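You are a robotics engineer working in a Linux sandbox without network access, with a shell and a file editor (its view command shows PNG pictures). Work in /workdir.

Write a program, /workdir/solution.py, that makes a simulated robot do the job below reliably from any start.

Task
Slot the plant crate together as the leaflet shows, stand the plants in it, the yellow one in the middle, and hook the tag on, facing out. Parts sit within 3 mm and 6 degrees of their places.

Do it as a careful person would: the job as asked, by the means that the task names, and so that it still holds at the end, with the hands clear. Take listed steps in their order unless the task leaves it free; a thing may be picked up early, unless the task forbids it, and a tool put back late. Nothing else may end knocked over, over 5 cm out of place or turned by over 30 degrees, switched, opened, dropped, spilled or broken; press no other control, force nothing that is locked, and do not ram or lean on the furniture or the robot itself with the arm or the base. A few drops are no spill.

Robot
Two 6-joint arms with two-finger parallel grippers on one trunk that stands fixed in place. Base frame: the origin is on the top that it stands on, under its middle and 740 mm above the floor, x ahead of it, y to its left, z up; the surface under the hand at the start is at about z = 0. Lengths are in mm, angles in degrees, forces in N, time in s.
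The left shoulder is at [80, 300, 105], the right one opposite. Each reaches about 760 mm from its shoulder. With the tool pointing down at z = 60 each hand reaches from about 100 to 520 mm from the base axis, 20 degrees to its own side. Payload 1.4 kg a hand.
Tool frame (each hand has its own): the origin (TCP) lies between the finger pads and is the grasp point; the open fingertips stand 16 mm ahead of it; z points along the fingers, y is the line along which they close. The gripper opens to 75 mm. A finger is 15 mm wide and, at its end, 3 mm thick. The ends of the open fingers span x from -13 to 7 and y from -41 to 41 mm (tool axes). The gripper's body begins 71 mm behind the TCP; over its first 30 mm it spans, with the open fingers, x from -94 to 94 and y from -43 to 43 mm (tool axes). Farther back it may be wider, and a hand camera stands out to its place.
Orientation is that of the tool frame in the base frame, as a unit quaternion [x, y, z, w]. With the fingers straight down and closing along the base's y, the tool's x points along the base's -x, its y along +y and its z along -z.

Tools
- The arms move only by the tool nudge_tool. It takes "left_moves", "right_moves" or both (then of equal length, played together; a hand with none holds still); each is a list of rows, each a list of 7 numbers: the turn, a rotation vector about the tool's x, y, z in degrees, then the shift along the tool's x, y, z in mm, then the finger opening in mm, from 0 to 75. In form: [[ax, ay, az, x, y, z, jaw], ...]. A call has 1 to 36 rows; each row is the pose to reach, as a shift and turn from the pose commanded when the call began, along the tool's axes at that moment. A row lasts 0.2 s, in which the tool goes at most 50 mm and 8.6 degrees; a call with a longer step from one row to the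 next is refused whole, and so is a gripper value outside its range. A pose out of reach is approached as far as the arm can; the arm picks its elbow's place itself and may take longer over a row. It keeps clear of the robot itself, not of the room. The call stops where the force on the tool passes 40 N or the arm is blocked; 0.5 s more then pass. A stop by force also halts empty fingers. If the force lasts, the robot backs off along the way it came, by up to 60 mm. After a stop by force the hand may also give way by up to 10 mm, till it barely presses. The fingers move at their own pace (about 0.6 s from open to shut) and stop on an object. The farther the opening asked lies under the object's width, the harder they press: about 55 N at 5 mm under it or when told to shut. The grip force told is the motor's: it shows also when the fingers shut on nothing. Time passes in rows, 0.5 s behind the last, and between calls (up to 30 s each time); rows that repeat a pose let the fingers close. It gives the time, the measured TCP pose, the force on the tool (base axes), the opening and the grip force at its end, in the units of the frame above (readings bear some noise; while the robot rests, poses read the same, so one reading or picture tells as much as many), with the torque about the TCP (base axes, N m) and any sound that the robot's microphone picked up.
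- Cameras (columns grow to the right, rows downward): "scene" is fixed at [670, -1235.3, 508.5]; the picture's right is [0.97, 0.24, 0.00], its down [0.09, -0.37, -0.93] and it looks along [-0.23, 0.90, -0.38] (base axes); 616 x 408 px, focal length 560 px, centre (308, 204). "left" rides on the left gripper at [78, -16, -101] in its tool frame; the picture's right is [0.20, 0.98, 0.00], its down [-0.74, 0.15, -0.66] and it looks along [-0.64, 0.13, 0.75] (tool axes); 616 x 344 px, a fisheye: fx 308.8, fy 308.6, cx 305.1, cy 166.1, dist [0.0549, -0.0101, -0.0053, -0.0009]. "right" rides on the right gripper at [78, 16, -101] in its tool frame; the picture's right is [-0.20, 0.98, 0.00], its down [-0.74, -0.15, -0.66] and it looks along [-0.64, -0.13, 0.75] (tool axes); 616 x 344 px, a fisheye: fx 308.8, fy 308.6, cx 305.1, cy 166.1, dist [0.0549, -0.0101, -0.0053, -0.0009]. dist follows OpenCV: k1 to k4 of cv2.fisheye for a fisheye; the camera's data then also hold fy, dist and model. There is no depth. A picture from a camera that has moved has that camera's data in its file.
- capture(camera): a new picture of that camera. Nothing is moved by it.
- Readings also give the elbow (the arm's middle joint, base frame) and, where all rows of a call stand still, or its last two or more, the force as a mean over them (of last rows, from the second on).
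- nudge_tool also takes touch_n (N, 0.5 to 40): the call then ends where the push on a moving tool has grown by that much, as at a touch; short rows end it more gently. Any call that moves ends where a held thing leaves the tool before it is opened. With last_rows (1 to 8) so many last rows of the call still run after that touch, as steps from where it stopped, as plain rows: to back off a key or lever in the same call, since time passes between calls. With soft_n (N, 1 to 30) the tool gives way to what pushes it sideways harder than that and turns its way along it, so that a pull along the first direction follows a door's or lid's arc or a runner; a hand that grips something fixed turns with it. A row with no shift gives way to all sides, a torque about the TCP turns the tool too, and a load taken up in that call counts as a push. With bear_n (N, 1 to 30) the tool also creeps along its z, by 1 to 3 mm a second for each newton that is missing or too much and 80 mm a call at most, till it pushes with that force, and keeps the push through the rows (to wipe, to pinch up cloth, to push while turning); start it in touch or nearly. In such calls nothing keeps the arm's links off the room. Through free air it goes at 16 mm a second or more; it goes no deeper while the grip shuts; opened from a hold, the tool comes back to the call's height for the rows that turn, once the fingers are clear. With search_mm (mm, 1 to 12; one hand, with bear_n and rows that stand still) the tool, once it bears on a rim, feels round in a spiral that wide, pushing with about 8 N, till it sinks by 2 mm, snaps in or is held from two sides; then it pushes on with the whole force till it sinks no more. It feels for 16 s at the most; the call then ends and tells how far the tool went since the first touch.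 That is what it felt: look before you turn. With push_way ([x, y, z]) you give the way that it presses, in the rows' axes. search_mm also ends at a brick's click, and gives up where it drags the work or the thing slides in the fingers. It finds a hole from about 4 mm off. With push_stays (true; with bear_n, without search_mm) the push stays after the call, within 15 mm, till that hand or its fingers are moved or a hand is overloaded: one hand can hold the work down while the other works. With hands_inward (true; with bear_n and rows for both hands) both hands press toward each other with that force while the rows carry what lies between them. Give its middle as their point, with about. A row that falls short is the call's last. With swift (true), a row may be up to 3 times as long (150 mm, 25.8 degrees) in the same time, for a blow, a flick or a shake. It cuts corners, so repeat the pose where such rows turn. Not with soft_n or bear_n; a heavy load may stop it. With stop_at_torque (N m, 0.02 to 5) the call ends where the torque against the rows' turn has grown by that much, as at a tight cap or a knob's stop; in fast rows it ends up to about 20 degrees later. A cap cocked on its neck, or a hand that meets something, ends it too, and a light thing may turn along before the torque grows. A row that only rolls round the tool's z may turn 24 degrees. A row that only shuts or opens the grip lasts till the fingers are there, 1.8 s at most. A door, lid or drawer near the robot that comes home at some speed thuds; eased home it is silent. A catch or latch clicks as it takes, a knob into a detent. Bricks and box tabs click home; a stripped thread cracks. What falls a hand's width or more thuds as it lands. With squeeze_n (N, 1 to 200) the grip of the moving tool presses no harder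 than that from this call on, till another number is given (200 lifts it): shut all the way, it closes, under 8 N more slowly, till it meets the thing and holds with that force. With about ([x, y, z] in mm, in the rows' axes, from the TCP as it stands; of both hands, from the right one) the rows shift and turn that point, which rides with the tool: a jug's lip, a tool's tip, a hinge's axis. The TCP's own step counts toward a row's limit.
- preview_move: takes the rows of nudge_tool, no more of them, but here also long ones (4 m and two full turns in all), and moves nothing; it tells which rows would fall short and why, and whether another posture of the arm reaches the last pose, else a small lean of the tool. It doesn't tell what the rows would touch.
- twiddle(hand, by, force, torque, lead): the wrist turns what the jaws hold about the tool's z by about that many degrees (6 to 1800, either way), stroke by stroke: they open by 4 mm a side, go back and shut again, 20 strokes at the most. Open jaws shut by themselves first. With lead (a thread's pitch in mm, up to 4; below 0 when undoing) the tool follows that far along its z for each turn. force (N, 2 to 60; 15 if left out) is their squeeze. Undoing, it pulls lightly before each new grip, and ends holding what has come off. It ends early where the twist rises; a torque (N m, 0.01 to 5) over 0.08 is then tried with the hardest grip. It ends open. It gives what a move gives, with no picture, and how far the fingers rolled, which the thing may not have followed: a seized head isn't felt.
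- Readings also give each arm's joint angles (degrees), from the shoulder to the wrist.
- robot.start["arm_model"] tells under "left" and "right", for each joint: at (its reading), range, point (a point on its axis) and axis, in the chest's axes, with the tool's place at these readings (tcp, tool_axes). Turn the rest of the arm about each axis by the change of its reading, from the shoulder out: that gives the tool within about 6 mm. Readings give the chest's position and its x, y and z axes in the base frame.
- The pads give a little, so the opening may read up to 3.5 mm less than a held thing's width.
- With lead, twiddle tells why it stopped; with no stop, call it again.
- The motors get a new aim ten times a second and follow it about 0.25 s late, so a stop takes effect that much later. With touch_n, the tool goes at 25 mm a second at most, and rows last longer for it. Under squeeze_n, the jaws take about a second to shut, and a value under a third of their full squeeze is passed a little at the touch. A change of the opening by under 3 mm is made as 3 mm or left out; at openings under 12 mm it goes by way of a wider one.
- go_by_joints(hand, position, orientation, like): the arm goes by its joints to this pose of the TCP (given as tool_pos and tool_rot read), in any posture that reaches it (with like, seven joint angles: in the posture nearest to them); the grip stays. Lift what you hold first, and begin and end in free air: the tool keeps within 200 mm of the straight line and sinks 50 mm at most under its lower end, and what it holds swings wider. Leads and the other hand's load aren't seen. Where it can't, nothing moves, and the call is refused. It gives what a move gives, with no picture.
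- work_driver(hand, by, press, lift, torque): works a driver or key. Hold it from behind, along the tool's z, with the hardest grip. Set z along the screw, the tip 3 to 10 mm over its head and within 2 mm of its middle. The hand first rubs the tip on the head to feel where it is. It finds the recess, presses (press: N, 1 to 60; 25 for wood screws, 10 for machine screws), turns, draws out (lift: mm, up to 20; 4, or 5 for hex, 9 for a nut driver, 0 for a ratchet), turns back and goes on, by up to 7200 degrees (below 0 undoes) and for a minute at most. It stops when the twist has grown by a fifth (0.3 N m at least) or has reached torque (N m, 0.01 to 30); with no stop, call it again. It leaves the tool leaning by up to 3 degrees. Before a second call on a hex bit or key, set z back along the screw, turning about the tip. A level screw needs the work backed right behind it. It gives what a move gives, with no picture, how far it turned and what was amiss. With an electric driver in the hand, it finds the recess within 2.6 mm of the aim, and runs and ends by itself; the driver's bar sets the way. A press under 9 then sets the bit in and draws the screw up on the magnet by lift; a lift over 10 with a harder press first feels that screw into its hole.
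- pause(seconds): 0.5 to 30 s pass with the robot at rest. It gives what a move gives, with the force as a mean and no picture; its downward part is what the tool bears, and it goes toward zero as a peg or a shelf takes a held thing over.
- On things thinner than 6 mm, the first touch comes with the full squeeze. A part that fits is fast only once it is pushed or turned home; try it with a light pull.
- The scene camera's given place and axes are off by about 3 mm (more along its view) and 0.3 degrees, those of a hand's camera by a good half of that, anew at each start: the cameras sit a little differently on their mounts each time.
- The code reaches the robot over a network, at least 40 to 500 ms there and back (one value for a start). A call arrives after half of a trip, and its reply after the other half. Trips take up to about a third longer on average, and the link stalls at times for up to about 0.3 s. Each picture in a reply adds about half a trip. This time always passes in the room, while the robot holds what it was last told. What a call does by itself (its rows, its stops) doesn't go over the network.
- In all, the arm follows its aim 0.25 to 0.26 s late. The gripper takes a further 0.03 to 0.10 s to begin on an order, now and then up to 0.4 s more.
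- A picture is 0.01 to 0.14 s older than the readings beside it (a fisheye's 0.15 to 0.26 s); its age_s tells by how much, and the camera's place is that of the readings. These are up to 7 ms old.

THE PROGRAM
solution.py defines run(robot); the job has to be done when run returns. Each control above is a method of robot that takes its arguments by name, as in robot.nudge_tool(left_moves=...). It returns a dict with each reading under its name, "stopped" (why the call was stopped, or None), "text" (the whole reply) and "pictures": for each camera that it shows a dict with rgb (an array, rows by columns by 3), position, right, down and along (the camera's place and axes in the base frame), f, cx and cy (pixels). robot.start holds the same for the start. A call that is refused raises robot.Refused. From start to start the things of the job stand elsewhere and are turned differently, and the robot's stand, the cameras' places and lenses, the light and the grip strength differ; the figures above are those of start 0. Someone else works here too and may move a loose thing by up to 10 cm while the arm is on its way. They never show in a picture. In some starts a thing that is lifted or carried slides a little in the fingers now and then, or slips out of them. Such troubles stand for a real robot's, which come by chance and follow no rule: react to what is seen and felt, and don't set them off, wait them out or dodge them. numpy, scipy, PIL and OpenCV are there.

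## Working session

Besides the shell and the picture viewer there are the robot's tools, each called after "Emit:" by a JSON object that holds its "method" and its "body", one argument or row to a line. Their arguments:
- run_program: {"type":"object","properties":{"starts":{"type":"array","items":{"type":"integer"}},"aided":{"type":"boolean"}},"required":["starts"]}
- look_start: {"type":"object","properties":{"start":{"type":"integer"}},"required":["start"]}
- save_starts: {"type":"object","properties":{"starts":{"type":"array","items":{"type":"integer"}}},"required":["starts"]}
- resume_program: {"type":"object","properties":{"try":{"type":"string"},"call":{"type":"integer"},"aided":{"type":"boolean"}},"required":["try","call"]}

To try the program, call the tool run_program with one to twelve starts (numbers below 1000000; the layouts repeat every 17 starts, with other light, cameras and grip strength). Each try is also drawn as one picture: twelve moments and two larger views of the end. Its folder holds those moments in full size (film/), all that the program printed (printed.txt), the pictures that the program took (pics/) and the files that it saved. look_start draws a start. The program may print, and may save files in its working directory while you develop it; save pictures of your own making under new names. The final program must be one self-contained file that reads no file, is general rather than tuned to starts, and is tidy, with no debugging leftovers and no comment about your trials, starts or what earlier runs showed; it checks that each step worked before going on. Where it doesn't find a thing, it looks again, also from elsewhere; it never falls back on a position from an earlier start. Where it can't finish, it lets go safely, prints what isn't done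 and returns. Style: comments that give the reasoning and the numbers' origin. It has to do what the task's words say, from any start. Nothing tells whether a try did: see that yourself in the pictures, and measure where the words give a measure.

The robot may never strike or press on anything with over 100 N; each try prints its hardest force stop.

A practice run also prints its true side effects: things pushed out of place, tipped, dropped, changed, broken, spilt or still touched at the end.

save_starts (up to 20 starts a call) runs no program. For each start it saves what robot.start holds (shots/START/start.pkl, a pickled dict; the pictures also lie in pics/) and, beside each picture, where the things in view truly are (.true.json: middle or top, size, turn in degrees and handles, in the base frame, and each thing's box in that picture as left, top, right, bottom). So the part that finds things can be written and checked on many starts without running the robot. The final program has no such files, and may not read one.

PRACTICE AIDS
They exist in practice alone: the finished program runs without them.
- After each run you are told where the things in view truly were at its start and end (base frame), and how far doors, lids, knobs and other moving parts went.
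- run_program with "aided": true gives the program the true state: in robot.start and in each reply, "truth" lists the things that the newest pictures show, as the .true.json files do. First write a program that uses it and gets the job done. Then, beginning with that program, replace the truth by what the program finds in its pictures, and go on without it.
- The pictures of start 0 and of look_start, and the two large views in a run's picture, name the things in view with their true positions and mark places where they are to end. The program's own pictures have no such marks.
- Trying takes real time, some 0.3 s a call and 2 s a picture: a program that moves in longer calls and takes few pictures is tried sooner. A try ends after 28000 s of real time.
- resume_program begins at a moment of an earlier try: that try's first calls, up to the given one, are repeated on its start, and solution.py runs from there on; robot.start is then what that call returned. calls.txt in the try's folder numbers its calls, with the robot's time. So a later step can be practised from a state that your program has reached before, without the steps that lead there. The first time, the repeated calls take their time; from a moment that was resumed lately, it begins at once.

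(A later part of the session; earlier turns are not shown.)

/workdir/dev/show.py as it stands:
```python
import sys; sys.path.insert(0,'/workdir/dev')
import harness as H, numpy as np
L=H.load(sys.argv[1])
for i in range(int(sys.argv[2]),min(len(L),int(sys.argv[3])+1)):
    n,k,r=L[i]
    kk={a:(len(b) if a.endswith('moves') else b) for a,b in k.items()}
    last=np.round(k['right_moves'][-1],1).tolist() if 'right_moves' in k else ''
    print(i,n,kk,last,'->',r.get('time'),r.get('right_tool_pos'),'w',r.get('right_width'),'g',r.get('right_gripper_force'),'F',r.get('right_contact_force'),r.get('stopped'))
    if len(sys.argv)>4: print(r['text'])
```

Emit:
{"method": "run_program", "body": {
  "starts": [93,94,95,96,97,98,99,100,101]
}}

```text
start 93: the program ran to its end; ended at 933 s after 450 calls; force stops 0; side effects: none; picture: runs/053_start93/film.png
truly, at the start (base frame, mm): crate floor middle [401.0, -331.0, 10.0], turned -51.0 degrees; grooved corner post middle [93.0, -103.0, 44.0], turned -37.0 degrees; grooved corner post middle [134.0, -134.0, 44.0], turned 53.0 degrees; grooved corner post middle [176.0, -166.0, 44.0], turned 53.0 degrees; grooved corner post middle [217.0, -197.0, 44.0], turned -37.0 degrees; long slat middle [293.0, 34.0, 33.0], turned -37.0 degrees; long slat middle [257.0, -14.0, 33.0], turned -37.0 degrees; end slat middle [163.0, -43.0, 33.0], turned -37.0 degrees; end slat middle [255.0, -113.0, 33.0], turned -37.0 degrees; pink dwarf dianthus middle [607.0, -461.0, 54.0], turned 33.0 degrees; yellow dwarf dianthus middle [690.0, -550.0, 54.0], turned 103.0 degrees; pink dwarf dianthus middle [718.0, -448.0, 54.0], turned 173.0 degrees; chalk tag middle [565.0, -561.0, 34.0], turned -57.0 degrees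; crate timber board middle [221.0, -62.0, 10.0], turned -37.0 degrees; plant crate leaflet middle [654.0, -73.0, 133.0], turned -44.0 degrees; crate plant board middle [648.0, -506.0, 24.0], turned -57.0 degrees
truly, at the end (base frame, mm): crate floor middle [401.0, -331.0, 10.0], turned -51.0 degrees; grooved corner post middle [507.0, -389.0, 44.0], turned 129.0 degrees; grooved corner post middle [365.0, -215.0, 44.0], turned -141.0 degrees; grooved corner post middle [437.0, -446.0, 44.0], turned 38.0 degrees; grooved corner post middle [295.0, -272.0, 44.0], turned -50.0 degrees; long slat middle [364.0, -360.0, 45.0], turned 129.0 degrees; long slat middle [438.0, -300.0, 45.0], turned 129.0 degrees; end slat middle [328.0, -242.0, 45.0], turned -140.0 degrees; end slat middle [475.0, -419.0, 45.0], turned 39.0 degrees; pink dwarf dianthus middle [358.0, -281.0, 54.0], turned 88.0 degrees; yellow dwarf dianthus middle [401.0, -331.0, 54.0], turned 113.0 degrees; pink dwarf dianthus middle [442.0, -383.0, 54.0], turned -146.0 degrees; chalk tag middle [366.0, -360.0, 56.0], turned -51.0 degrees; crate timber board middle [222.0, -61.0, 10.0], turned -37.0 degrees; crate plant board middle [648.0, -506.0, 24.0], turned -57.0 degrees
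The crate is built, planted and tagged.

start 94: the program ran to its end; ended at 864 s after 485 calls; force stops 0; side effects: none; picture: runs/053_start94/film.png
truly, at the start (base frame, mm): crate floor middle [405.0, -281.0, 10.0], turned -36.0 degrees; grooved corner post middle [82.0, -78.0, 44.0], turned -51.0 degrees; grooved corner post middle [115.0, -118.0, 44.0], turned 39.0 degrees; grooved corner post middle [148.0, -158.0, 44.0], turned 39.0 degrees; grooved corner post middle [181.0, -199.0, 44.0], turned -51.0 degrees; long slat middle [310.0, 8.0, 33.0], turned -51.0 degrees; long slat middle [263.0, -31.0, 33.0], turned -51.0 degrees; end slat middle [164.0, -36.0, 33.0], turned -51.0 degrees; end slat middle [238.0, -126.0, 33.0], turned -51.0 degrees; pink dwarf dianthus middle [611.0, -458.0, 54.0], turned 61.0 degrees; yellow dwarf dianthus middle [725.0, -500.0, 54.0], turned 131.0 degrees; pink dwarf dianthus middle [703.0, -396.0, 54.0], turned -159.0 degrees; chalk tag middle [619.0, -566.0, 34.0], turned -29.0 degrees; crate timber board middle [217.0, -69.0, 10.0], turned -51.0 degrees; crate plant board middle [668.0, -479.0, 24.0], turned -29.0 degrees; plant crate leaflet middle [670.0, -59.0, 133.0], turned -46.0 degrees
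truly, at the end (base frame, mm): crate floor middle [405.0, -281.0, 10.0], turned -36.0 degrees; grooved corner post middle [522.0, -311.0, 44.0], turned 143.0 degrees; grooved corner post middle [469.0, -384.0, 44.0], turned 54.0 degrees; grooved corner post middle [288.0, -252.0, 44.0], turned -35.0 degrees; grooved corner post middle [341.0, -179.0, 44.0], turned -127.0 degrees; long slat middle [378.0, -320.0, 45.0], turned 144.0 degrees; long slat middle [433.0, -243.0, 45.0], turned 144.0 degrees; end slat middle [498.0, -348.0, 45.0], turned -126.0 degrees; end slat middle [313.0, -214.0, 45.0], turned 54.0 degrees; pink dwarf dianthus middle [351.0, -243.0, 54.0], turned 130.0 degrees; yellow dwarf dianthus middle [404.0, -281.0, 54.0], turned 125.0 degrees; pink dwarf dianthus middle [458.0, -320.0, 54.0], turned -130.0 degrees; chalk tag middle [379.0, -319.0, 56.0], turned -36.0 degrees; crate timber board middle [217.0, -69.0, 10.0], turned -51.0 degrees; crate plant board middle [668.0, -478.0, 24.0], turned -29.0 degrees
The crate is built, planted and tagged.

start 95: the program ran to its end; ended at 876 s after 458 calls; force stops 0; side effects: none; picture: runs/053_start95/film.png
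truly, at the start (base frame, mm): crate floor middle [416.0, -321.0, 10.0], turned -48.0 degrees; grooved corner post middle [87.0, -78.0, 44.0], turned -51.0 degrees; grooved corner post middle [119.0, -119.0, 44.0], turned 39.0 degrees; grooved corner post middle [152.0, -160.0, 44.0], turned 39.0 degrees; grooved corner post middle [184.0, -200.0, 44.0], turned -51.0 degrees; long slat middle [315.0, 4.0, 33.0], turned -51.0 degrees; long slat middle [268.0, -33.0, 33.0], turned -51.0 degrees; end slat middle [170.0, -38.0, 33.0], turned -51.0 degrees; end slat middle [242.0, -129.0, 33.0], turned -51.0 degrees; pink dwarf dianthus middle [619.0, -459.0, 54.0], turned 44.0 degrees; yellow dwarf dianthus middle [717.0, -531.0, 54.0], turned 114.0 degrees; pink dwarf dianthus middle [726.0, -425.0, 54.0], turned -176.0 degrees; chalk tag middle [596.0, -564.0, 34.0], turned -46.0 degrees; crate timber board middle [221.0, -71.0, 10.0], turned -51.0 degrees; plant crate leaflet middle [616.0, -27.0, 133.0], turned -48.0 degrees; crate plant board middle [668.0, -495.0, 24.0], turned -46.0 degrees
truly, at the end (base frame, mm): crate floor middle [416.0, -321.0, 10.0], turned -48.0 degrees; grooved corner post middle [524.0, -374.0, 44.0], turned 131.0 degrees; grooved corner post middle [458.0, -434.0, 44.0], turned 41.0 degrees; grooved corner post middle [374.0, -208.0, 44.0], turned -138.0 degrees; grooved corner post middle [308.0, -268.0, 44.0], turned -48.0 degrees; long slat middle [381.0, -352.0, 45.0], turned 132.0 degrees; long slat middle [451.0, -289.0, 45.0], turned 132.0 degrees; end slat middle [492.0, -405.0, 45.0], turned -138.0 degrees; end slat middle [338.0, -236.0, 45.0], turned 42.0 degrees; pink dwarf dianthus middle [371.0, -273.0, 54.0],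 turned 131.0 degrees; yellow dwarf dianthus middle [415.0, -320.0, 54.0], turned 96.0 degrees; pink dwarf dianthus middle [460.0, -371.0, 54.0], turned -147.0 degrees; chalk tag middle [382.0, -352.0, 56.0], turned -48.0 degrees; plant crate leaflet middle [616.0, -27.0, 133.0], turned -48.0 degrees; crate timber board middle [222.0, -71.0, 10.0], turned -51.0 degrees; crate plant board middle [668.0, -495.0, 24.0], turned -46.0 degrees
The crate is built, planted and tagged.

start 96: the program ran to its end; ended at 840 s after 448 calls; force stops 0; side effects: none; picture: runs/053_start96/film.png
truly, at the start (base frame, mm): crate floor middle [375.0, -339.0, 10.0], turned -54.0 degrees; grooved corner post middle [100.0, -90.0, 44.0], turned -48.0 degrees; grooved corner post middle [135.0, -129.0, 44.0], turned 42.0 degrees; grooved corner post middle [169.0, -168.0, 44.0], turned 42.0 degrees; grooved corner post middle [204.0, -207.0, 44.0], turned -48.0 degrees; long slat middle [324.0, 5.0, 33.0], turned -48.0 degrees; long slat middle [279.0, -35.0, 33.0], turned -48.0 degrees; end slat middle [180.0, -45.0, 33.0], turned -48.0 degrees; end slat middle [258.0, -132.0, 33.0], turned -48.0 degrees; pink dwarf dianthus middle [622.0, -436.0, 54.0], turned 35.0 degrees; yellow dwarf dianthus middle [707.0, -524.0, 54.0], turned 105.0 degrees; pink dwarf dianthus middle [733.0, -421.0, 54.0], turned 175.0 degrees; chalk tag middle [582.0, -537.0, 34.0], turned -55.0 degrees; plant crate leaflet middle [594.0, -8.0, 133.0], turned -49.0 degrees; crate timber board middle [234.0, -75.0, 10.0], turned -48.0 degrees
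truly, at the end (base frame, mm): crate floor middle [375.0, -339.0, 10.0], turned -54.0 degrees; grooved corner post middle [477.0, -403.0, 44.0], turned 126.0 degrees; grooved corner post middle [273.0, -274.0, 44.0], turned -54.0 degrees; grooved corner post middle [346.0, -222.0, 44.0], turned -144.0 degrees; grooved corner post middle [404.0, -456.0, 44.0], turned 35.0 degrees; long slat middle [337.0, -366.0, 45.0], turned 126.0 degrees; long slat middle [413.0, -310.0, 45.0], turned 126.0 degrees; end slat middle [308.0, -246.0, 45.0], turned -145.0 degrees; end slat middle [441.0, -431.0, 45.0], turned 36.0 degrees; pink dwarf dianthus middle [336.0, -287.0, 54.0], turned 129.0 degrees; yellow dwarf dianthus middle [376.0, -338.0, 54.0], turned 66.0 degrees; pink dwarf dianthus middle [411.0, -392.0, 54.0], turned -179.0 degrees; chalk tag middle [338.0, -365.0, 56.0], turned -54.0 degrees; plant crate leaflet middle [594.0, -8.0, 133.0], turned -49.0 degrees; crate timber board middle [234.0, -75.0, 10.0], turned -48.0 degrees; crate plant board middle [665.0, -480.0, 24.0], turned -56.0 degrees
The crate is built, planted and tagged.

start 97: the program ran to its end; ended at 869 s after 465 calls; force stops 0; side effects: none; picture: runs/053_start97/film.png
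truly, at the start (base frame, mm): crate floor middle [384.0, -322.0, 10.0], turned -62.0 degrees; grooved corner post middle [81.0, -77.0, 44.0], turned -51.0 degrees; grooved corner post middle [114.0, -118.0, 44.0], turned 39.0 degrees; grooved corner post middle [146.0, -158.0, 44.0], turned 39.0 degrees; grooved corner post middle [179.0, -199.0, 44.0], turned -51.0 degrees; long slat middle [310.0, 6.0, 33.0], turned -51.0 degrees; long slat middle [263.0, -32.0, 33.0], turned -51.0 degrees; end slat middle [164.0, -36.0, 33.0], turned -51.0 degrees; end slat middle [237.0, -127.0, 33.0], turned -51.0 degrees; pink dwarf dianthus middle [608.0, -453.0, 54.0], turned 52.0 degrees; yellow dwarf dianthus middle [714.0, -511.0, 54.0], turned 122.0 degrees; pink dwarf dianthus middle [709.0, -405.0, 54.0], turned -168.0 degrees; chalk tag middle [599.0, -560.0, 34.0], turned -38.0 degrees; crate timber board middle [216.0, -69.0, 10.0], turned -51.0 degrees; plant crate leaflet middle [584.0, -16.0, 133.0], turned -44.0 degrees; crate plant board middle [661.0, -482.0, 24.0], turned -38.0 degrees
truly, at the end (base frame, mm): crate floor middle [384.0, -322.0, 10.0], turned -62.0 degrees; grooved corner post middle [477.0, -398.0, 44.0], turned 117.0 degrees; grooved corner post middle [398.0, -441.0, 44.0], turned 29.0 degrees; grooved corner post middle [291.0, -245.0, 44.0], turned -62.0 degrees; grooved corner post middle [370.0, -202.0, 44.0], turned -152.0 degrees; long slat middle [343.0, -345.0, 45.0], turned 119.0 degrees; long slat middle [425.0, -299.0, 45.0], turned 119.0 degrees; end slat middle [439.0, -421.0, 45.0], turned -152.0 degrees; end slat middle [329.0, -221.0, 45.0], turned 27.0 degrees; pink dwarf dianthus middle [352.0, -265.0, 54.0],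 turned 110.0 degrees; yellow dwarf dianthus middle [384.0, -321.0, 54.0], turned 79.0 degrees; pink dwarf dianthus middle [414.0, -379.0, 54.0], turned -165.0 degrees; chalk tag middle [344.0, -345.0, 56.0], turned -61.0 degrees; plant crate leaflet middle [584.0, -16.0, 133.0], turned -44.0 degrees; crate timber board middle [216.0, -69.0, 10.0], turned -51.0 degrees; crate plant board middle [661.0, -482.0, 24.0], turned -38.0 degrees
The crate is built, planted and tagged.

start 98: the program ran to its end; ended at 983 s after 454 calls; force stops 0; side effects: none; picture: runs/053_start98/film.png
truly, at the start (base frame, mm): crate floor middle [407.0, -230.0, 10.0], turned -45.0 degrees; grooved corner post middle [119.0, -37.0, 44.0], turned -45.0 degrees; grooved corner post middle [155.0, -74.0, 44.0], turned 45.0 degrees; grooved corner post middle [192.0, -111.0, 44.0], turned 45.0 degrees; grooved corner post middle [229.0, -147.0, 44.0], turned -45.0 degrees; long slat middle [336.0, 70.0, 33.0], turned -45.0 degrees; long slat middle [294.0, 28.0, 33.0], turned -45.0 degrees; end slat middle [196.0, 12.0, 33.0], turned -45.0 degrees; end slat middle [278.0, -70.0, 33.0], turned -45.0 degrees; pink dwarf dianthus middle [600.0, -382.0, 54.0], turned 30.0 degrees; yellow dwarf dianthus middle [677.0, -476.0, 54.0], turned 100.0 degrees; pink dwarf dianthus middle [711.0, -375.0, 54.0], turned 170.0 degrees; chalk tag middle [552.0, -479.0, 34.0], turned -60.0 degrees; plant crate leaflet middle [558.0, 86.0, 133.0], turned -38.0 degrees; crate plant board middle [638.0, -429.0, 24.0], turned -60.0 degrees; crate timber board middle [252.0, -14.0, 10.0], turned -45.0 degrees
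truly, at the end (base frame, mm): crate floor middle [407.0, -230.0, 10.0], turned -45.0 degrees; grooved corner post middle [518.0, -277.0, 44.0], turned 136.0 degrees; grooved corner post middle [296.0, -182.0, 44.0], turned -45.0 degrees; grooved corner post middle [359.0, -118.0, 44.0], turned -135.0 degrees; grooved corner post middle [454.0, -340.0, 44.0], turned 45.0 degrees; long slat middle [374.0, -263.0, 45.0], turned 135.0 degrees; long slat middle [439.0, -195.0, 45.0], turned 135.0 degrees; end slat middle [325.0, -149.0, 45.0], turned -135.0 degrees; end slat middle [488.0, -310.0, 45.0], turned 46.0 degrees; pink dwarf dianthus middle [360.0, -185.0, 54.0], turned 90.0 degrees; yellow dwarf dianthus middle [404.0, -230.0, 54.0], turned 100.0 degrees; pink dwarf dianthus middle [453.0, -276.0, 54.0], turned 140.0 degrees; chalk tag middle [373.0, -262.0, 56.0], turned -44.0 degrees; plant crate leaflet middle [558.0, 86.0, 133.0], turned -38.0 degrees; crate timber board middle [252.0, -14.0, 10.0], turned -45.0 degrees; crate plant board middle [639.0, -429.0, 24.0], turned -60.0 degrees
The crate is built, planted and tagged.

start 99: the program ran to its end; ended at 850 s after 480 calls; force stops 0; side effects: none; picture: runs/053_start99/film.png
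truly, at the start (base frame, mm): crate floor middle [438.0, -296.0, 10.0], turned -62.0 degrees; grooved corner post middle [95.0, -104.0, 44.0], turned -45.0 degrees; grooved corner post middle [131.0, -141.0, 44.0], turned 45.0 degrees; grooved corner post middle [167.0, -178.0, 44.0], turned 45.0 degrees; grooved corner post middle [204.0, -215.0, 44.0], turned -45.0 degrees; long slat middle [313.0, 2.0, 33.0], turned -45.0 degrees; long slat middle [270.0, -40.0, 33.0], turned -45.0 degrees; end slat middle [173.0, -55.0, 33.0], turned -45.0 degrees; end slat middle [254.0, -138.0, 33.0], turned -45.0 degrees; pink dwarf dianthus middle [604.0, -481.0, 54.0], turned 42.0 degrees; yellow dwarf dianthus middle [700.0, -557.0, 54.0], turned 112.0 degrees; pink dwarf dianthus middle [712.0, -451.0, 54.0], turned -178.0 degrees; chalk tag middle [578.0, -586.0, 34.0], turned -48.0 degrees; crate timber board middle [228.0, -82.0, 10.0], turned -45.0 degrees; plant crate leaflet middle [651.0, -47.0, 133.0], turned -43.0 degrees; crate plant board middle [652.0, -519.0, 24.0], turned -48.0 degrees
truly, at the end (base frame, mm): crate floor middle [438.0, -296.0, 10.0], turned -62.0 degrees; grooved corner post middle [530.0, -373.0, 44.0], turned 117.0 degrees; grooved corner post middle [345.0, -218.0, 44.0], turned -62.0 degrees; grooved corner post middle [424.0, -175.0, 44.0], turned -152.0 degrees; grooved corner post middle [451.0, -415.0, 44.0], turned 28.0 degrees; long slat middle [396.0, -318.0, 45.0], turned 118.0 degrees; long slat middle [480.0, -272.0, 45.0], turned 118.0 degrees; end slat middle [383.0, -195.0, 45.0], turned -151.0 degrees; end slat middle [491.0, -396.0, 45.0], turned 28.0 degrees; pink dwarf dianthus middle [407.0, -238.0, 54.0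], turned 116.0 degrees; yellow dwarf dianthus middle [438.0, -295.0, 54.0], turned 94.0 degrees; pink dwarf dianthus middle [468.0, -354.0, 54.0], turned -179.0 degrees; chalk tag middle [397.0, -318.0, 56.0], turned -62.0 degrees; crate timber board middle [226.0, -84.0, 10.0], turned -46.0 degrees; crate plant board middle [652.0, -519.0, 24.0], turned -48.0 degrees; plant crate leaflet middle [651.0, -47.0, 133.0], turned -43.0 degrees
The crate is built, planted and tagged.

start 100: the program ran to its end; ended at 922 s after 464 calls; force stops 0; side effects: none; picture: runs/053_start100/film.png
truly, at the start (base frame, mm): crate floor middle [418.0, -333.0, 10.0], turned -47.0 degrees; grooved corner post middle [98.0, -63.0, 44.0], turned -54.0 degrees; grooved corner post middle [128.0, -105.0, 44.0], turned 36.0 degrees; grooved corner post middle [159.0, -147.0, 44.0], turned 36.0 degrees; grooved corner post middle [189.0, -189.0, 44.0], turned -54.0 degrees; long slat middle [330.0, 9.0, 33.0], turned -54.0 degrees; long slat middle [281.0, -26.0, 33.0], turned -54.0 degrees; end slat middle [182.0, -26.0, 33.0], turned -54.0 degrees; end slat middle [250.0, -120.0, 33.0], turned -54.0 degrees; pink dwarf dianthus middle [635.0, -435.0, 54.0], turned 37.0 degrees; yellow dwarf dianthus middle [723.0, -519.0, 54.0], turned 107.0 degrees; pink dwarf dianthus middle [745.0, -415.0, 54.0], turned 177.0 degrees; chalk tag middle [599.0, -537.0, 34.0], turned -53.0 degrees; crate timber board middle [233.0, -61.0, 10.0], turned -54.0 degrees; plant crate leaflet middle [663.0, -58.0, 133.0], turned -43.0 degrees
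truly, at the end (base frame, mm): crate floor middle [418.0, -333.0, 10.0], turned -47.0 degrees; grooved corner post middle [309.0, -283.0, 44.0], turned -47.0 degrees; grooved corner post middle [462.0, -446.0, 44.0], turned 43.0 degrees; grooved corner post middle [374.0, -221.0, 44.0], turned -137.0 degrees; grooved corner post middle [528.0, -384.0, 44.0], turned 131.0 degrees; long slat middle [383.0, -365.0, 45.0], turned 133.0 degrees; long slat middle [453.0, -300.0, 45.0], turned 134.0 degrees; end slat middle [496.0, -416.0, 45.0], turned -136.0 degrees; end slat middle [339.0, -250.0, 45.0], turned 43.0 degrees; pink dwarf dianthus middle [374.0, -286.0, 54.0], turned 80.0 degrees; yellow dwarf dianthus middle [417.0, -333.0, 54.0], turned 106.0 degrees; pink dwarf dianthus middle [462.0, -381.0, 54.0], turned 175.0 degrees; chalk tag middle [383.0, -364.0, 56.0], turned -47.0 degrees; crate timber board middle [233.0, -61.0, 10.0], turned -54.0 degrees; crate plant board middle [679.0, -477.0, 24.0], turned -53.0 degrees; plant crate leaflet middle [663.0, -58.0, 133.0], turned -43.0 degrees
Trying again: a pose is out of reach
The crate is built, planted and tagged.

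start 101: the program ran to its end; ended at 433 s after 233 calls; force stops 0; side effects: none; picture: runs/053_start101/film.png
truly, at the start (base frame, mm): crate floor middle [407.0, -301.0, 10.0], turned -45.0 degrees; grooved corner post middle [110.0, -113.0, 44.0], turned -41.0 degrees; grooved corner post middle [149.0, -148.0, 44.0], turned 49.0 degrees; grooved corner post middle [188.0, -182.0, 44.0], turned 49.0 degrees; grooved corner post middle [228.0, -216.0, 44.0], turned -41.0 degrees; long slat middle [320.0, 8.0, 33.0], turned -41.0 degrees; long slat middle [281.0, -37.0, 33.0], turned -41.0 degrees; end slat middle [185.0, -59.0, 33.0], turned -41.0 degrees; end slat middle [272.0, -135.0, 33.0], turned -41.0 degrees; pink dwarf dianthus middle [585.0, -459.0, 54.0], turned 57.0 degrees; yellow dwarf dianthus middle [697.0, -508.0, 54.0], turned 127.0 degrees; pink dwarf dianthus middle [682.0, -403.0, 54.0], turned -163.0 degrees; chalk tag middle [586.0, -567.0, 34.0], turned -33.0 degrees; crate timber board middle [241.0, -82.0, 10.0], turned -41.0 degrees; crate plant board middle [641.0, -484.0, 24.0], turned -33.0 degrees; plant crate leaflet middle [626.0, -21.0, 133.0], turned -47.0 degrees
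truly, at the end (base frame, mm): crate floor middle [407.0, -300.0, 10.0], turned -45.0 degrees; grooved corner post middle [518.0, -348.0, 44.0], turned 135.0 degrees; grooved corner post middle [359.0, -189.0, 44.0], turned -135.0 degrees; grooved corner post middle [454.0, -411.0, 44.0], turned 45.0 degrees; grooved corner post middle [296.0, -253.0, 44.0], turned -46.0 degrees; long slat middle [412.0, -2.0, 8.0], turned -51.0 degrees; long slat middle [440.0, -266.0, 45.0], turned -45.0 degrees; end slat middle [185.0, -59.0, 33.0], turned -41.0 degrees; end slat middle [272.0, -135.0, 33.0], turned -41.0 degrees; pink dwarf dianthus middle [585.0, -459.0, 54.0], turned 57.0 degrees; yellow dwarf dianthus middle [697.0, -508.0, 54.0], turned 127.0 degrees; pink dwarf dianthus middle [682.0, -403.0, 54.0], turned -163.0 degrees; chalk tag middle [586.0, -567.0, 34.0], turned -33.0 degrees; crate timber board middle [242.0, -82.0, 10.0], turned -41.0 degrees; plant crate leaflet middle [626.0, -21.0, 133.0], turned -47.0 degrees; crate plant board middle [641.0, -484.0, 24.0], turned -33.0 degrees
Trying again: a part has slipped
Trying again: the loose part is not where it was
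Trying again: the loose part is not where it was
Stopped: the fingers cannot get at the fallen long slat.  Not done: long slat, end slat, end slat, plant, plant, plant, tag.
```

```bash
cd /workdir; python dev/potstats.py 053; grep -n -A45 "TAKE long" runs/053_start101/detail.txt | tail -70 | cut -c1-170
```

```text
runs/053_start100 -66 tilt 35 before [-0.1 -1.  17.4] home [ 0.9 -1.1 -0.8] final [ 0.4 -1.6] 1.6 n 21 0.77
runs/053_start100 66 tilt 20 before [ 0.6  0.1 17.9] home [ 0.4  0.2 -0.7] final [-0.4 -0.3] 0.5 n 37 0.79
runs/053_start100 0 tilt 20 before [ 0.2  0.6 19.8] home [-0.2 -0.2 -0.8] final [-1.1 -0.1] 1.1 n 62 0.79
runs/053_start93 -66 tilt 30 before [-0.7  0.4 15.3] home [ 0.5 -0.1 -1. ] final [-0.6 -0.1] 0.6 n 23 0.82
runs/053_start93 66 tilt 20 before [ 0.5 -0.1 18.6] home [ 1.4 -0.9 -1.5] final [-0.4 -0.5] 0.6 n 43 0.83
runs/053_start93 0 tilt 20 before [ 0.8  0.8 18.2] home [ 1.1  0.6 -0.5] final [0.7 0.8] 1.0 n 62 0.76
runs/053_start94 66 tilt 20 before [ 2.  -0.7 19.2] home [ 1.4  0.1 -1. ] final [ 0.2 -0. ] 0.2 n 35 0.75
runs/053_start94 0 tilt 20 before [ 1.7  0.7 20. ] home [ 0.2  0.6 -1.4] final [-0.6  0.1] 0.6 n 53 0.86
runs/053_start95 -66 tilt 35 before [ 0.6 -0.8 18.7] home [ 0.9 -0.1 -1. ] final [-0.8  0.7] 1.0 n 53 0.81
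runs/053_start95 66 tilt 20 before [ 0.9 -0.8 18.3] home [ 1.5 -1.  -1. ] final [-0.1 -0.9] 0.9 n 38 0.72
runs/053_start95 0 tilt 20 before [ 0.   0.2 19.2] home [ 0.6  0.5 -1. ] final [-0.7  0.5] 0.9 n 67 0.75
runs/053_start96 -66 tilt 35 before [ 0.1 -0.8 17.2] home [ 0.8 -1.5 -1.1] final [-1.5 -0.8] 1.7 n 23 0.79
runs/053_start96 66 tilt 20 before [-1.1  1.  17.5] home [-0.5  0.7 -0.8] final [-1.4  0.8] 1.6 n 29 0.71
runs/053_start96 0 tilt 20 before [ 1.   0.5 17.7] home [ 1.4  1.8 -0.9] final [-0.4  1.6] 1.7 n 64 0.81
runs/053_start97 -66 tilt 30 before [-0.   0.7 16.1] home [ 1.  -0.  -1.1] final [-1.2  0.2] 1.2 n 46 0.86
runs/053_start97 66 tilt 20 before [ 1.4  0.  18.9] home [ 1.2  0.1 -1.6] final [-1.2  1.1] 1.7 n 39 0.80
runs/053_start97 0 tilt 20 before [-0.6  0.5 17.2] home [ 0.7  1.2 -1.2] final [-0.5  1.1] 1.2 n 61 0.89
runs/053_start98 -66 tilt 25 before [-0.7 -0.1 17.1] home [ 0.9 -1.4 -1.1] final [-1.4 -0.7] 1.6 n 49 0.80
runs/053_start98 66 tilt 15 before [ 0.7 -0.1 16.3] home [ 1.5 -0.3 -0.7] final [ 0.6 -0.7] 0.9 n 29 0.68
runs/053_start98 0 tilt 20 before [-0.6  0.  18.1] home [-0.6 -0.5 -1. ] final [-2.  -0.7] 2.1 n 59 0.78
runs/053_start99 -66 tilt 30 before [ 0.7  0.1 17. ] home [ 0.8 -0.8 -0.9] final [-0.2 -0.4] 0.5 n 62 0.79
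runs/053_start99 66 tilt 20 before [ 0.5 -0.8 16.6] home [ 0.3 -0.6 -0.7] final [-0.6 -0.7] 0.9 n 54 0.78
runs/053_start99 0 tilt 20 before [-0.2  1.  18.6] home [ 1.   0.9 -0.8] final [-0.2  1.3] 1.3 n 63 0.85
23 [1.  1.6 1.7 1.7 2.  2.1]
mean home [ 0.8 -0.1] sd [0.6 0.8] mean final [-0.6  0. ] sd [0.7 0.8] diff [-1.3  0.1] [0.6 0.4]
tilt 0 26 n 17 mean [-0.6  0.2] radial [1.  1.6 1.7 2.1] >2.2: 0
tilt 26 42 n 6 mean [-0.7 -0.3] radial [1.1 1.5 1.7 1.7] >2.2: 0
127:[158] TAKE long slat timber board [-0.  60.3] heading -0 tilt 15 t 282.8 cpu 68
128-[160]   see timber board n639 0.92 d2 [255.  -81.7 -41.1] off [-0.   0.3  0.1 -3.  -0.1 -1. ] 
129-[163]   see timber board n523 0.90 d1 [255.2 -81.6 -41.2] off [-0.   0.4  0.1 -3.  -0.  -1. ] 
130-[168]   held n72 0.92 d1 [-0.8  0.   2.   0.1  0.3  0. ] mount [0.4 0.3 1.5] w 5.0 
131-[168]  miss [-0.  -0.6 -1.2 -0.1 -0.1 -0. ] w 5.0
132-[171]   held n72 0.91 d1 [-0.9  0.   2.1  0.2  0.4  0.1] mount [0.4 0.3 1.5] w 5.0 
133-[171]   see crate floor n435 0.94 d2 [ 419.8 -298.2  -45.1] off [ 0.1 -0.  -0.3 -2.8 -0.6 -1. ] 
134-[171] INSERT long slat [ 0.  47.5] turn 0
135-[173]   held n72 0.92 d0 [-1.  -0.   2.4  0.2  0.4  0.1] mount [0.4 0.4 1.5] w 5.0 
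136-[173]   see crate floor n316 0.95 d1 [ 419.6 -298.1  -45. ] off [ 0.  -0.  -0.3 -2.7 -0.7 -1. ] 
137-[173]  ERR [-0.89, -1.48, -0.15, 79.04] F [-1.4, -0.6, -1.5]
138-[175]   held n72 0.90 d0 [-1.  -0.   2.5  0.2  0.4  0.1] mount [0.4 0.4 1.5] w 5.0 
139-[175]   see crate floor n349 0.96 d0 [ 419.5 -298.   -44.9] off [ 0.   0.  -0.3 -2.7 -0.6 -1. ] 
140-[175]  ERR [0.24, -0.1, -0.14, 62.69] F [1.3, -0.8, 1.2]
141-[175]   lag [-0. -2.  5. -5.  2. -0.]
142-[177]   held n71 0.90 d0 [-1.  -0.   2.6  0.2  0.4  0.1] mount [0.4 0.4 1.5] w 5.0 
143-[177]   see crate floor n351 0.98 d0 [ 419.6 -298.   -44.9] off [-0.   0.  -0.3 -2.7 -0.7 -1. ] 
144-[177]  ERR [0.62, 0.39, 0.18, 61.89] F [0.7, -0.1, 2.1]
145-[177]   lag [ 1. -3.  7. -6.  3.  2.]
146-[179]   held n71 0.90 d0 [-1.1 -0.1  2.7  0.2  0.5  0.1] mount [0.4 0.4 1.5] w 5.0 
147-[179]   see crate floor n364 0.96 d0 [ 419.5 -298.   -44.9] off [-0.   0.  -0.3 -2.7 -0.7 -1. ] 
148-[179]  ERR [-0.37, 0.01, 0.07, 59.77] F [1.5, -0.5, 0.1]
149-[179]   lag [ 0. -2.  5. -4.  3.  2.]
150-[181]   held n61 0.91 d0 [-1.1 -0.1  2.8  0.2  0.4  0.1] mount [0.4 0.4 1.5] w 5.0 
151-[181]   see crate floor n373 0.96 d0 [ 419.5 -297.9  -44.9] off [-0.   0.  -0.3 -2.7 -0.7 -1. ] 
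152-[181]  ERR [-0.44, -0.0, 0.05, 52.16] F [2.5, 0.7, 1.2]
153-[183]   held n10 0.57 d0 [-1.1 -0.1  2.8  0.2  0.4  0.1] mount [0.4 0.4 1.5] w 5.0 FAIL
154-[183]   see crate floor n420 0.97 d0 [ 419.5 -298.   -44.9] off [-0.   0.1 -0.3 -2.7 -0.6 -1. ] 
155-[183]  ERR [-0.14, 0.19, 0.06, 0.12] F [-1.8, -0.8, 0.0]
156-[183] HOME
157-[187]   see crate floor n542 0.97 d0 [ 419.4 -298.   -44.9] off [-0.   0.1 -0.3 -2.7 -0.6 -1. ] 
158-[187]   refit long slat n87 0.90 d0 [ 0.2 48.1 20.  -0.4  0.1  0.1] 
159:[187] TAKE long slat timber board [ -0.8 119. ] heading -179 tilt 15 t 335.8 cpu 73
160-[190]   see timber board n529 0.93 d1 [255.5 -81.2 -41. ] off [-0.   0.2 -0.2 -3.  -0.1 -1. ] 
161-[193]   see timber board n526 0.94 d1 [255.1 -81.  -40.9] off [-0.   0.3 -0.2 -2.9 -0.1 -1.1] 
162-[198]   held n60 0.92 d0 [-1.   0.   1.4 -0.  -0.2 -0. ] mount [0.4 0.4 1.5] w 5.0 
163-[198]  miss [ 0.7 -0.6 -1.4 -0.2  0.2  0.2] w 5.0
164-[200] SAY Trying again: a part has slipped
165-[203]   see timber board n196 0.88 d0 [255.7 -81.4 -41. ] off [-0.   0.3 -0.2 -2.9 -0.1 -1.3] 
166-[203]   refit long slat n130 0.09 d0 [  0. 120.   8.   0.   0.   0.] FAIL False
167-[203] SAY Trying again: the loose part is not where it was
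168-[203] FIND loose part
169-[205]   see timber board n147 0.89 d1 [255.7 -81.8 -41.1] off [-0.   0.3 -0.2 -2.8 -0.2 -1.3] 
170-[205]   see crate floor n339 0.98 d3 [ 421.1 -298.6  -45. ] off [ 0.1  0.7 -0.7 -2.7 -0.1 -1.1] 
171-[205]   see plant board n53 0.91 d0 [ 650.7 -478.5  -32.6] off [ 0.1  0.7 -0.7 -2.7 -0.1 -1.1] FAIL None
172-[209] locate_lying True [424.6  -1.4   0. ] 7.211468354939001 [  0.    0.    0.   57.7 -38.5 -53.5]
173-[211]   see loose part n186 0.92 d0 [425.7  -1.5   0.1] off [ 0.2  0.6 -0.7 -2.9 -0.1 -1.1] 
174-[211]   see timber board n46 0.72 d1 [255.7 -79.6 -41. ] off [ 0.2  0.6 -0.7 -2.9 -0.1 -1.1] FAIL None
175-[211]   see crate floor n39 0.89 d0 [ 421.  -298.1  -44.9] off [ 0.2  0.6 -0.7 -2.9 -0.1 -1.1] FAIL None
176-[211]   see plant board n37 0.88 d0 [ 650.7 -478.5  -32.6] off [ 0.2  0.6 -0.7 -2.9 -0.1 -1.1] FAIL None
177:[211] TAKE long slat loose part [0. 0.] heading 128 tilt 15 t 384.6 cpu 86
178-[213]   see loose part n70 0.86 d0 [425.6  -1.4   0.1] off [ 0.2  0.8 -0.7 -2.9 -0.2 -1.3] 
179-[216]   see loose part n190 0.91 d2 [425.3  -0.9  -0.1] off [ 0.2  0.8 -1.2 -2.1  0.2 -1.1] 
180-[221] SAY Trying again: the loose part is not where it was
181-[223] FIND loose part
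182-[226]   see timber board n42 0.88 d0 [256.1 -79.4 -41.1] off [ 0.2  0.8 -1.2 -2.1  0.2 -1.1] FAIL None
183-[226]   see crate floor n52 0.91 d0 [ 421.1 -298.2  -45. ] off [ 0.2  0.8 -1.2 -2.1  0.2 -1.1] FAIL None
184-[226]   see plant board n31 0.86 d0 [ 650.7 -478.5  -32.6] off [ 0.2  0.8 -1.2 -2.1  0.2 -1.1] FAIL None
185-[230] locate_lying True [445.7  12.7   0. ] -0.2515346629763826 [  0.    0.    0.   66.7 -31.8 -43.8]
186-[232]   see loose part n188 0.88 d0 [445.6  12.7  -0.1] off [ 0.2  0.9 -1.2 -2.   0.2 -1.1] 
187-[232]   see timber board n22 0.76 d1 [256.1 -79.4 -41.1] off [ 0.2  0.9 -1.2 -2.   0.2 -1.1] FAIL None
188-[232]   see crate floor n3 0.00 d0 [ 421.1 -298.2  -45. ] off [ 0.2  0.9 -1.2 -2.   0.2 -1.1] FAIL None
189-[232]   see plant board n15 0.76 d1 [ 650.7 -478.5  -32.6] off [ 0.2  0.9 -1.2 -2.   0.2 -1.1] FAIL None
190-[232] SAY Stopped: the fingers cannot get at the fallen long slat.  Not done: long slat, end slat, end slat, plant, plant, plant, tag.
191-[233] end t 432.8 cpu 95
```

View /workdir/runs/053_start101/film.png

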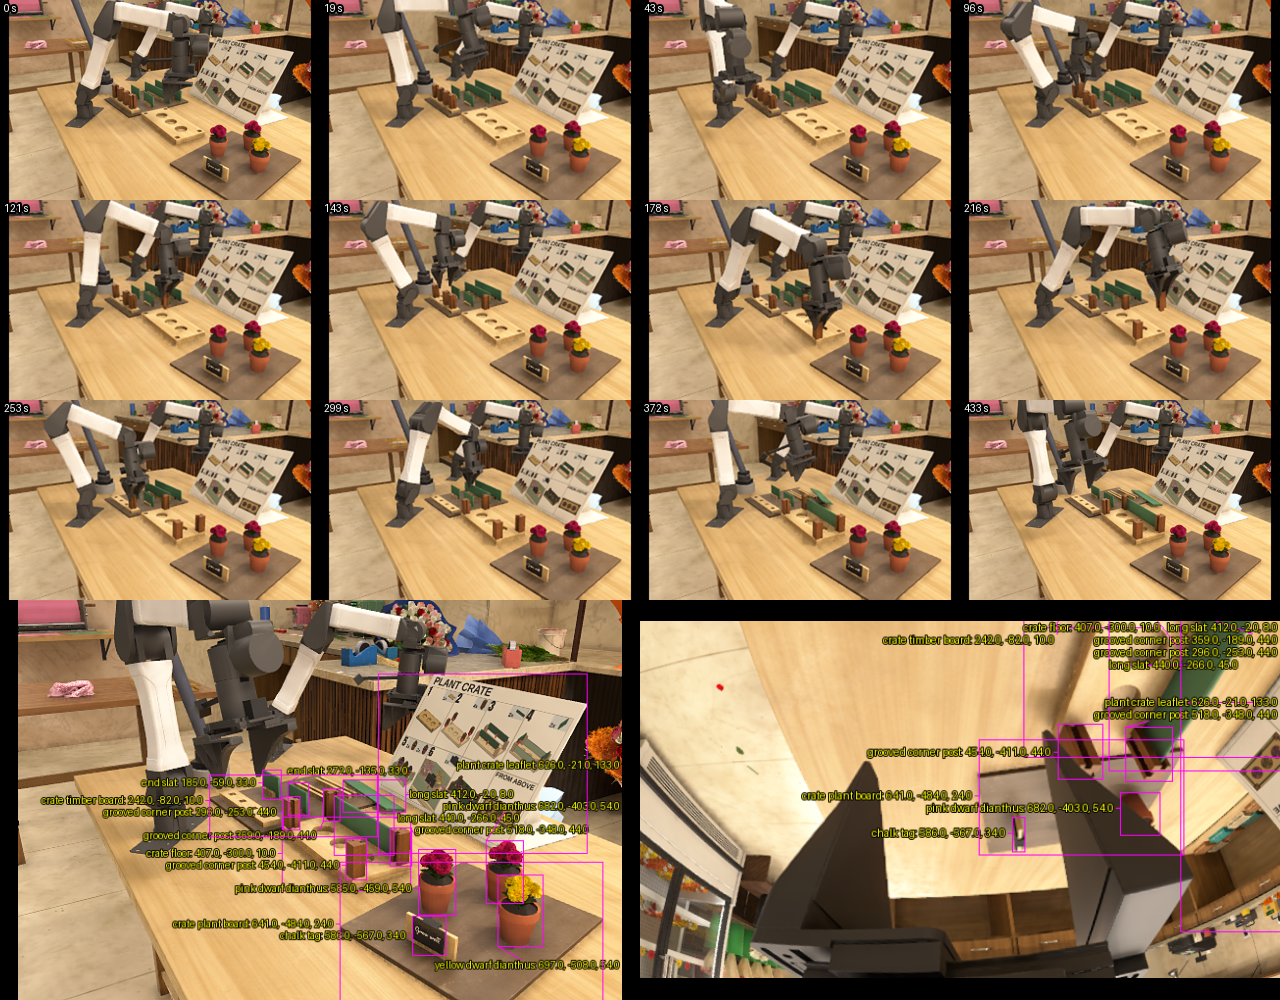

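```bash
cd /workdir && python dev/show.py 053_start101 196 233 | cut -c1-220; python dev/ov.py 053_start101 a.png 1 2 205 209 211 213 216 223 230 232
```

```text
196 nudge_tool {'right_moves': 3} [0.0, -0.0, 0.0, 0.0, 0.0, 0.0, 0.0] -> 356.6 [369.1, -42.3, 51.6] w 5.0 g 56.8 F [1.1, 0.4, 0.0] None
197 nudge_tool {'right_moves': 4} [0.0, 0.0, -0.0, -5.9, -0.2, -21.2, 0.0] -> 358.2 [368.2, -43.3, 68.0] w 5.0 g 56.6 F [-0.5, 0.2, -1.4] None
198 capture {'camera': 'right'}  -> None None w None g None F None None
199 nudge_tool {'right_moves': 5} [9.5, 1.4, -2.6, -17.1, -0.9, -62.0, 0.0] -> 360.5 [368.5, -43.0, 133.5] w 5.0 g 56.7 F [0.0, -0.1, -1.2] None
200 nudge_tool {'right_moves': 20} [26.5, 13.4, 136.0, 110.1, 218.2, -102.1, 0.0] -> 362.5 [377.4, -104.4, 144.8] w 0.0 g 43.3 F [-0.2, -0.2, 0.3] stopped in row 4 (right hand): the held thing left the tool; the commande
201 nudge_tool {'right_moves': 3} [0.0, 0.0, -0.0, -0.0, 0.0, 0.0, 0.0] -> 363.9 [377.4, -104.5, 144.8] w 0.0 g 43.5 F [-0.3, 0.2, 0.2] None
202 nudge_tool {'right_moves': 10} [8.7, 5.7, 65.0, -83.0, 71.6, 11.2, 75.0] -> 366.8 [279.0, -56.4, 145.2] w 74.9 g 0.0 F [1.8, 1.4, 0.1] None
203 capture {'camera': 'right'}  -> None None w None g None F None None
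204 nudge_tool {'right_moves': 3} [1.7, -0.2, 8.2, 7.4, -46.1, -2.4, 75.0] -> 369.5 [307.1, -91.9, 146.3] w 74.9 g 0.1 F [1.1, 0.8, 0.7] None
205 capture {'camera': 'right'}  -> None None w None g None F None None
206 nudge_tool {'right_moves': 4} [2.5, -0.0, 10.8, 48.4, -55.5, -9.7, 75.0] -> 372.0 [304.5, -167.2, 145.0] w 74.9 g 0.1 F [1.8, 2.3, 2.0] None
207 capture {'camera': 'right'}  -> None None w None g None F None None
208 nudge_tool {'right_moves': 5} [-4.7, 0.0, -21.6, 21.1, 104.6, -4.4, 75.0] -> 374.3 [236.3, -86.9, 145.0] w 74.9 g 0.0 F [-1.3, -1.7, -1.7] None
209 capture {'camera': 'right'}  -> None None w None g None F None None
210 nudge_tool {'right_moves': 5} [2.6, -0.0, 11.8, -97.4, -78.7, 19.8, 75.0] -> 384.6 [359.1, -59.8, 146.6] w 74.9 g 0.0 F [-3.8, -1.7, -1.5] None
211 capture {'camera': 'right'}  -> None None w None g None F None None
212 nudge_tool {'right_moves': 14} [19.3, -29.5, -82.5, -2.3, -53.2, 25.7, 56.0] -> 390.1 [398.9, -95.5, 121.5] w 56.1 g 0.0 F [0.3, 1.6, -0.7] None
213 capture {'camera': 'right'}  -> None None w None g None F None None
214 nudge_tool {'right_moves': 5} [0.1, 0.2, 0.2, 9.8, 46.4, 48.1, 56.0] -> 392.5 [399.5, -96.1, 57.4] w 56.1 g 0.0 F [-0.8, 0.3, 0.9] None
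215 nudge_tool {'right_moves': 17} [0.0, 0.0, -0.0, -0.2, -2.1, 34.6, 56.0] -> 396.8 [415.7, -80.6, 31.8] w 56.1 g 0.1 F [-2.2, -1.6, 0.5] None
216 capture {'camera': 'right'}  -> None None w None g None F None None
217 nudge_tool {'right_moves': 4} [0.4, -0.3, -0.2, -2.0, 0.9, 0.3, 56.0] -> 398.8 [417.0, -77.8, 32.6] w 56.1 g 0.2 F [0.2, 0.0, 0.3] None
218 nudge_tool {'right_moves': 3, 'squeeze_n': 200} [0.0, 0.0, 0.0, 0.0, 0.0, 0.0, 0.0] -> 400.7 [416.3, -77.6, 31.8] w 0.0 g 44.1 F [0.4, 0.1, 0.4] None
219 nudge_tool {'right_moves': 3} [0.0, 0.0, 0.0, 0.0, 0.0, 0.0, 0.0] -> 402.1 [416.3, -77.6, 31.7] w 0.0 g 43.8 F [1.4, -0.7, -0.3] None
220 nudge_tool {'right_moves': 3} [0.0, 0.0, 0.0, 0.0, 0.0, 0.0, 56.0] -> 403.9 [416.3, -77.5, 31.7] w 55.8 g 0.1 F [0.3, -0.2, 1.2] None
221 nudge_tool {'right_moves': 6} [0.0, -0.0, 0.0, -0.0, 2.1, -34.4, 56.0] -> 405.9 [398.3, -94.3, 53.0] w 55.8 g 0.0 F [2.0, 1.3, -0.8] None
222 nudge_tool {'right_moves': 2} [0.2, 0.1, 0.2, 0.6, -0.5, 1.0, 56.0] -> 407.1 [398.4, -94.3, 53.0] w 55.8 g 0.0 F [-0.7, 1.1, -0.3] None
223 nudge_tool {'right_moves': 7} [0.0, -0.0, 0.0, -0.1, 2.3, -44.0, 56.0] -> 409.3 [376.0, -116.3, 82.8] w 55.8 g 0.1 F [0.7, 1.7, 0.0] None
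224 nudge_tool {'right_moves': 3} [0.0, -0.0, -0.0, -5.6, -26.8, -26.9, 56.0] -> 410.8 [374.7, -118.2, 118.0] w 55.8 g 0.1 F [-0.3, 0.3, -2.1] None
225 nudge_tool {'right_moves': 14} [-19.8, 29.7, 82.2, -59.4, -28.3, 5.5, 75.0] -> 414.4 [360.7, -58.0, 145.9] w 74.9 g 0.0 F [-5.8, -6.0, -5.1] None
226 capture {'camera': 'right'}  -> None None w None g None F None None
227 nudge_tool {'right_moves': 4} [2.0, -0.1, 9.2, 47.4, -56.8, -10.2, 75.0] -> 417.1 [358.5, -130.9, 144.4] w 74.9 g 0.0 F [2.5, 2.0, 0.8] None
228 capture {'camera': 'right'}  -> None None w None g None F None None
229 nudge_tool {'right_moves': 5} [-4.1, 0.1, -18.4, 19.5, 110.1, -3.5, 75.0] -> 419.4 [287.6, -46.9, 145.6] w 74.9 g 0.1 F [-0.2, -1.2, 0.0] None
230 capture {'camera': 'right'}  -> None None w None g None F None None
231 nudge_tool {'right_moves': 4} [2.4, -5.1, 9.3, -51.6, -66.6, 18.2, 75.0] -> 427.4 [371.5, -51.2, 138.9] w 74.9 g 0.0 F [1.1, 1.1, 1.7] None
232 capture {'camera': 'right'}  -> None None w None g None F None None
233 nudge_tool {'right_moves': 16} [17.0, 5.3, 67.0, 283.8, -223.9, -134.5, 75.0] -> 432.8 [266.3, -418.4, 178.7] w 74.9 g 0.0 F [2.6, -0.4, 2.3] None
```

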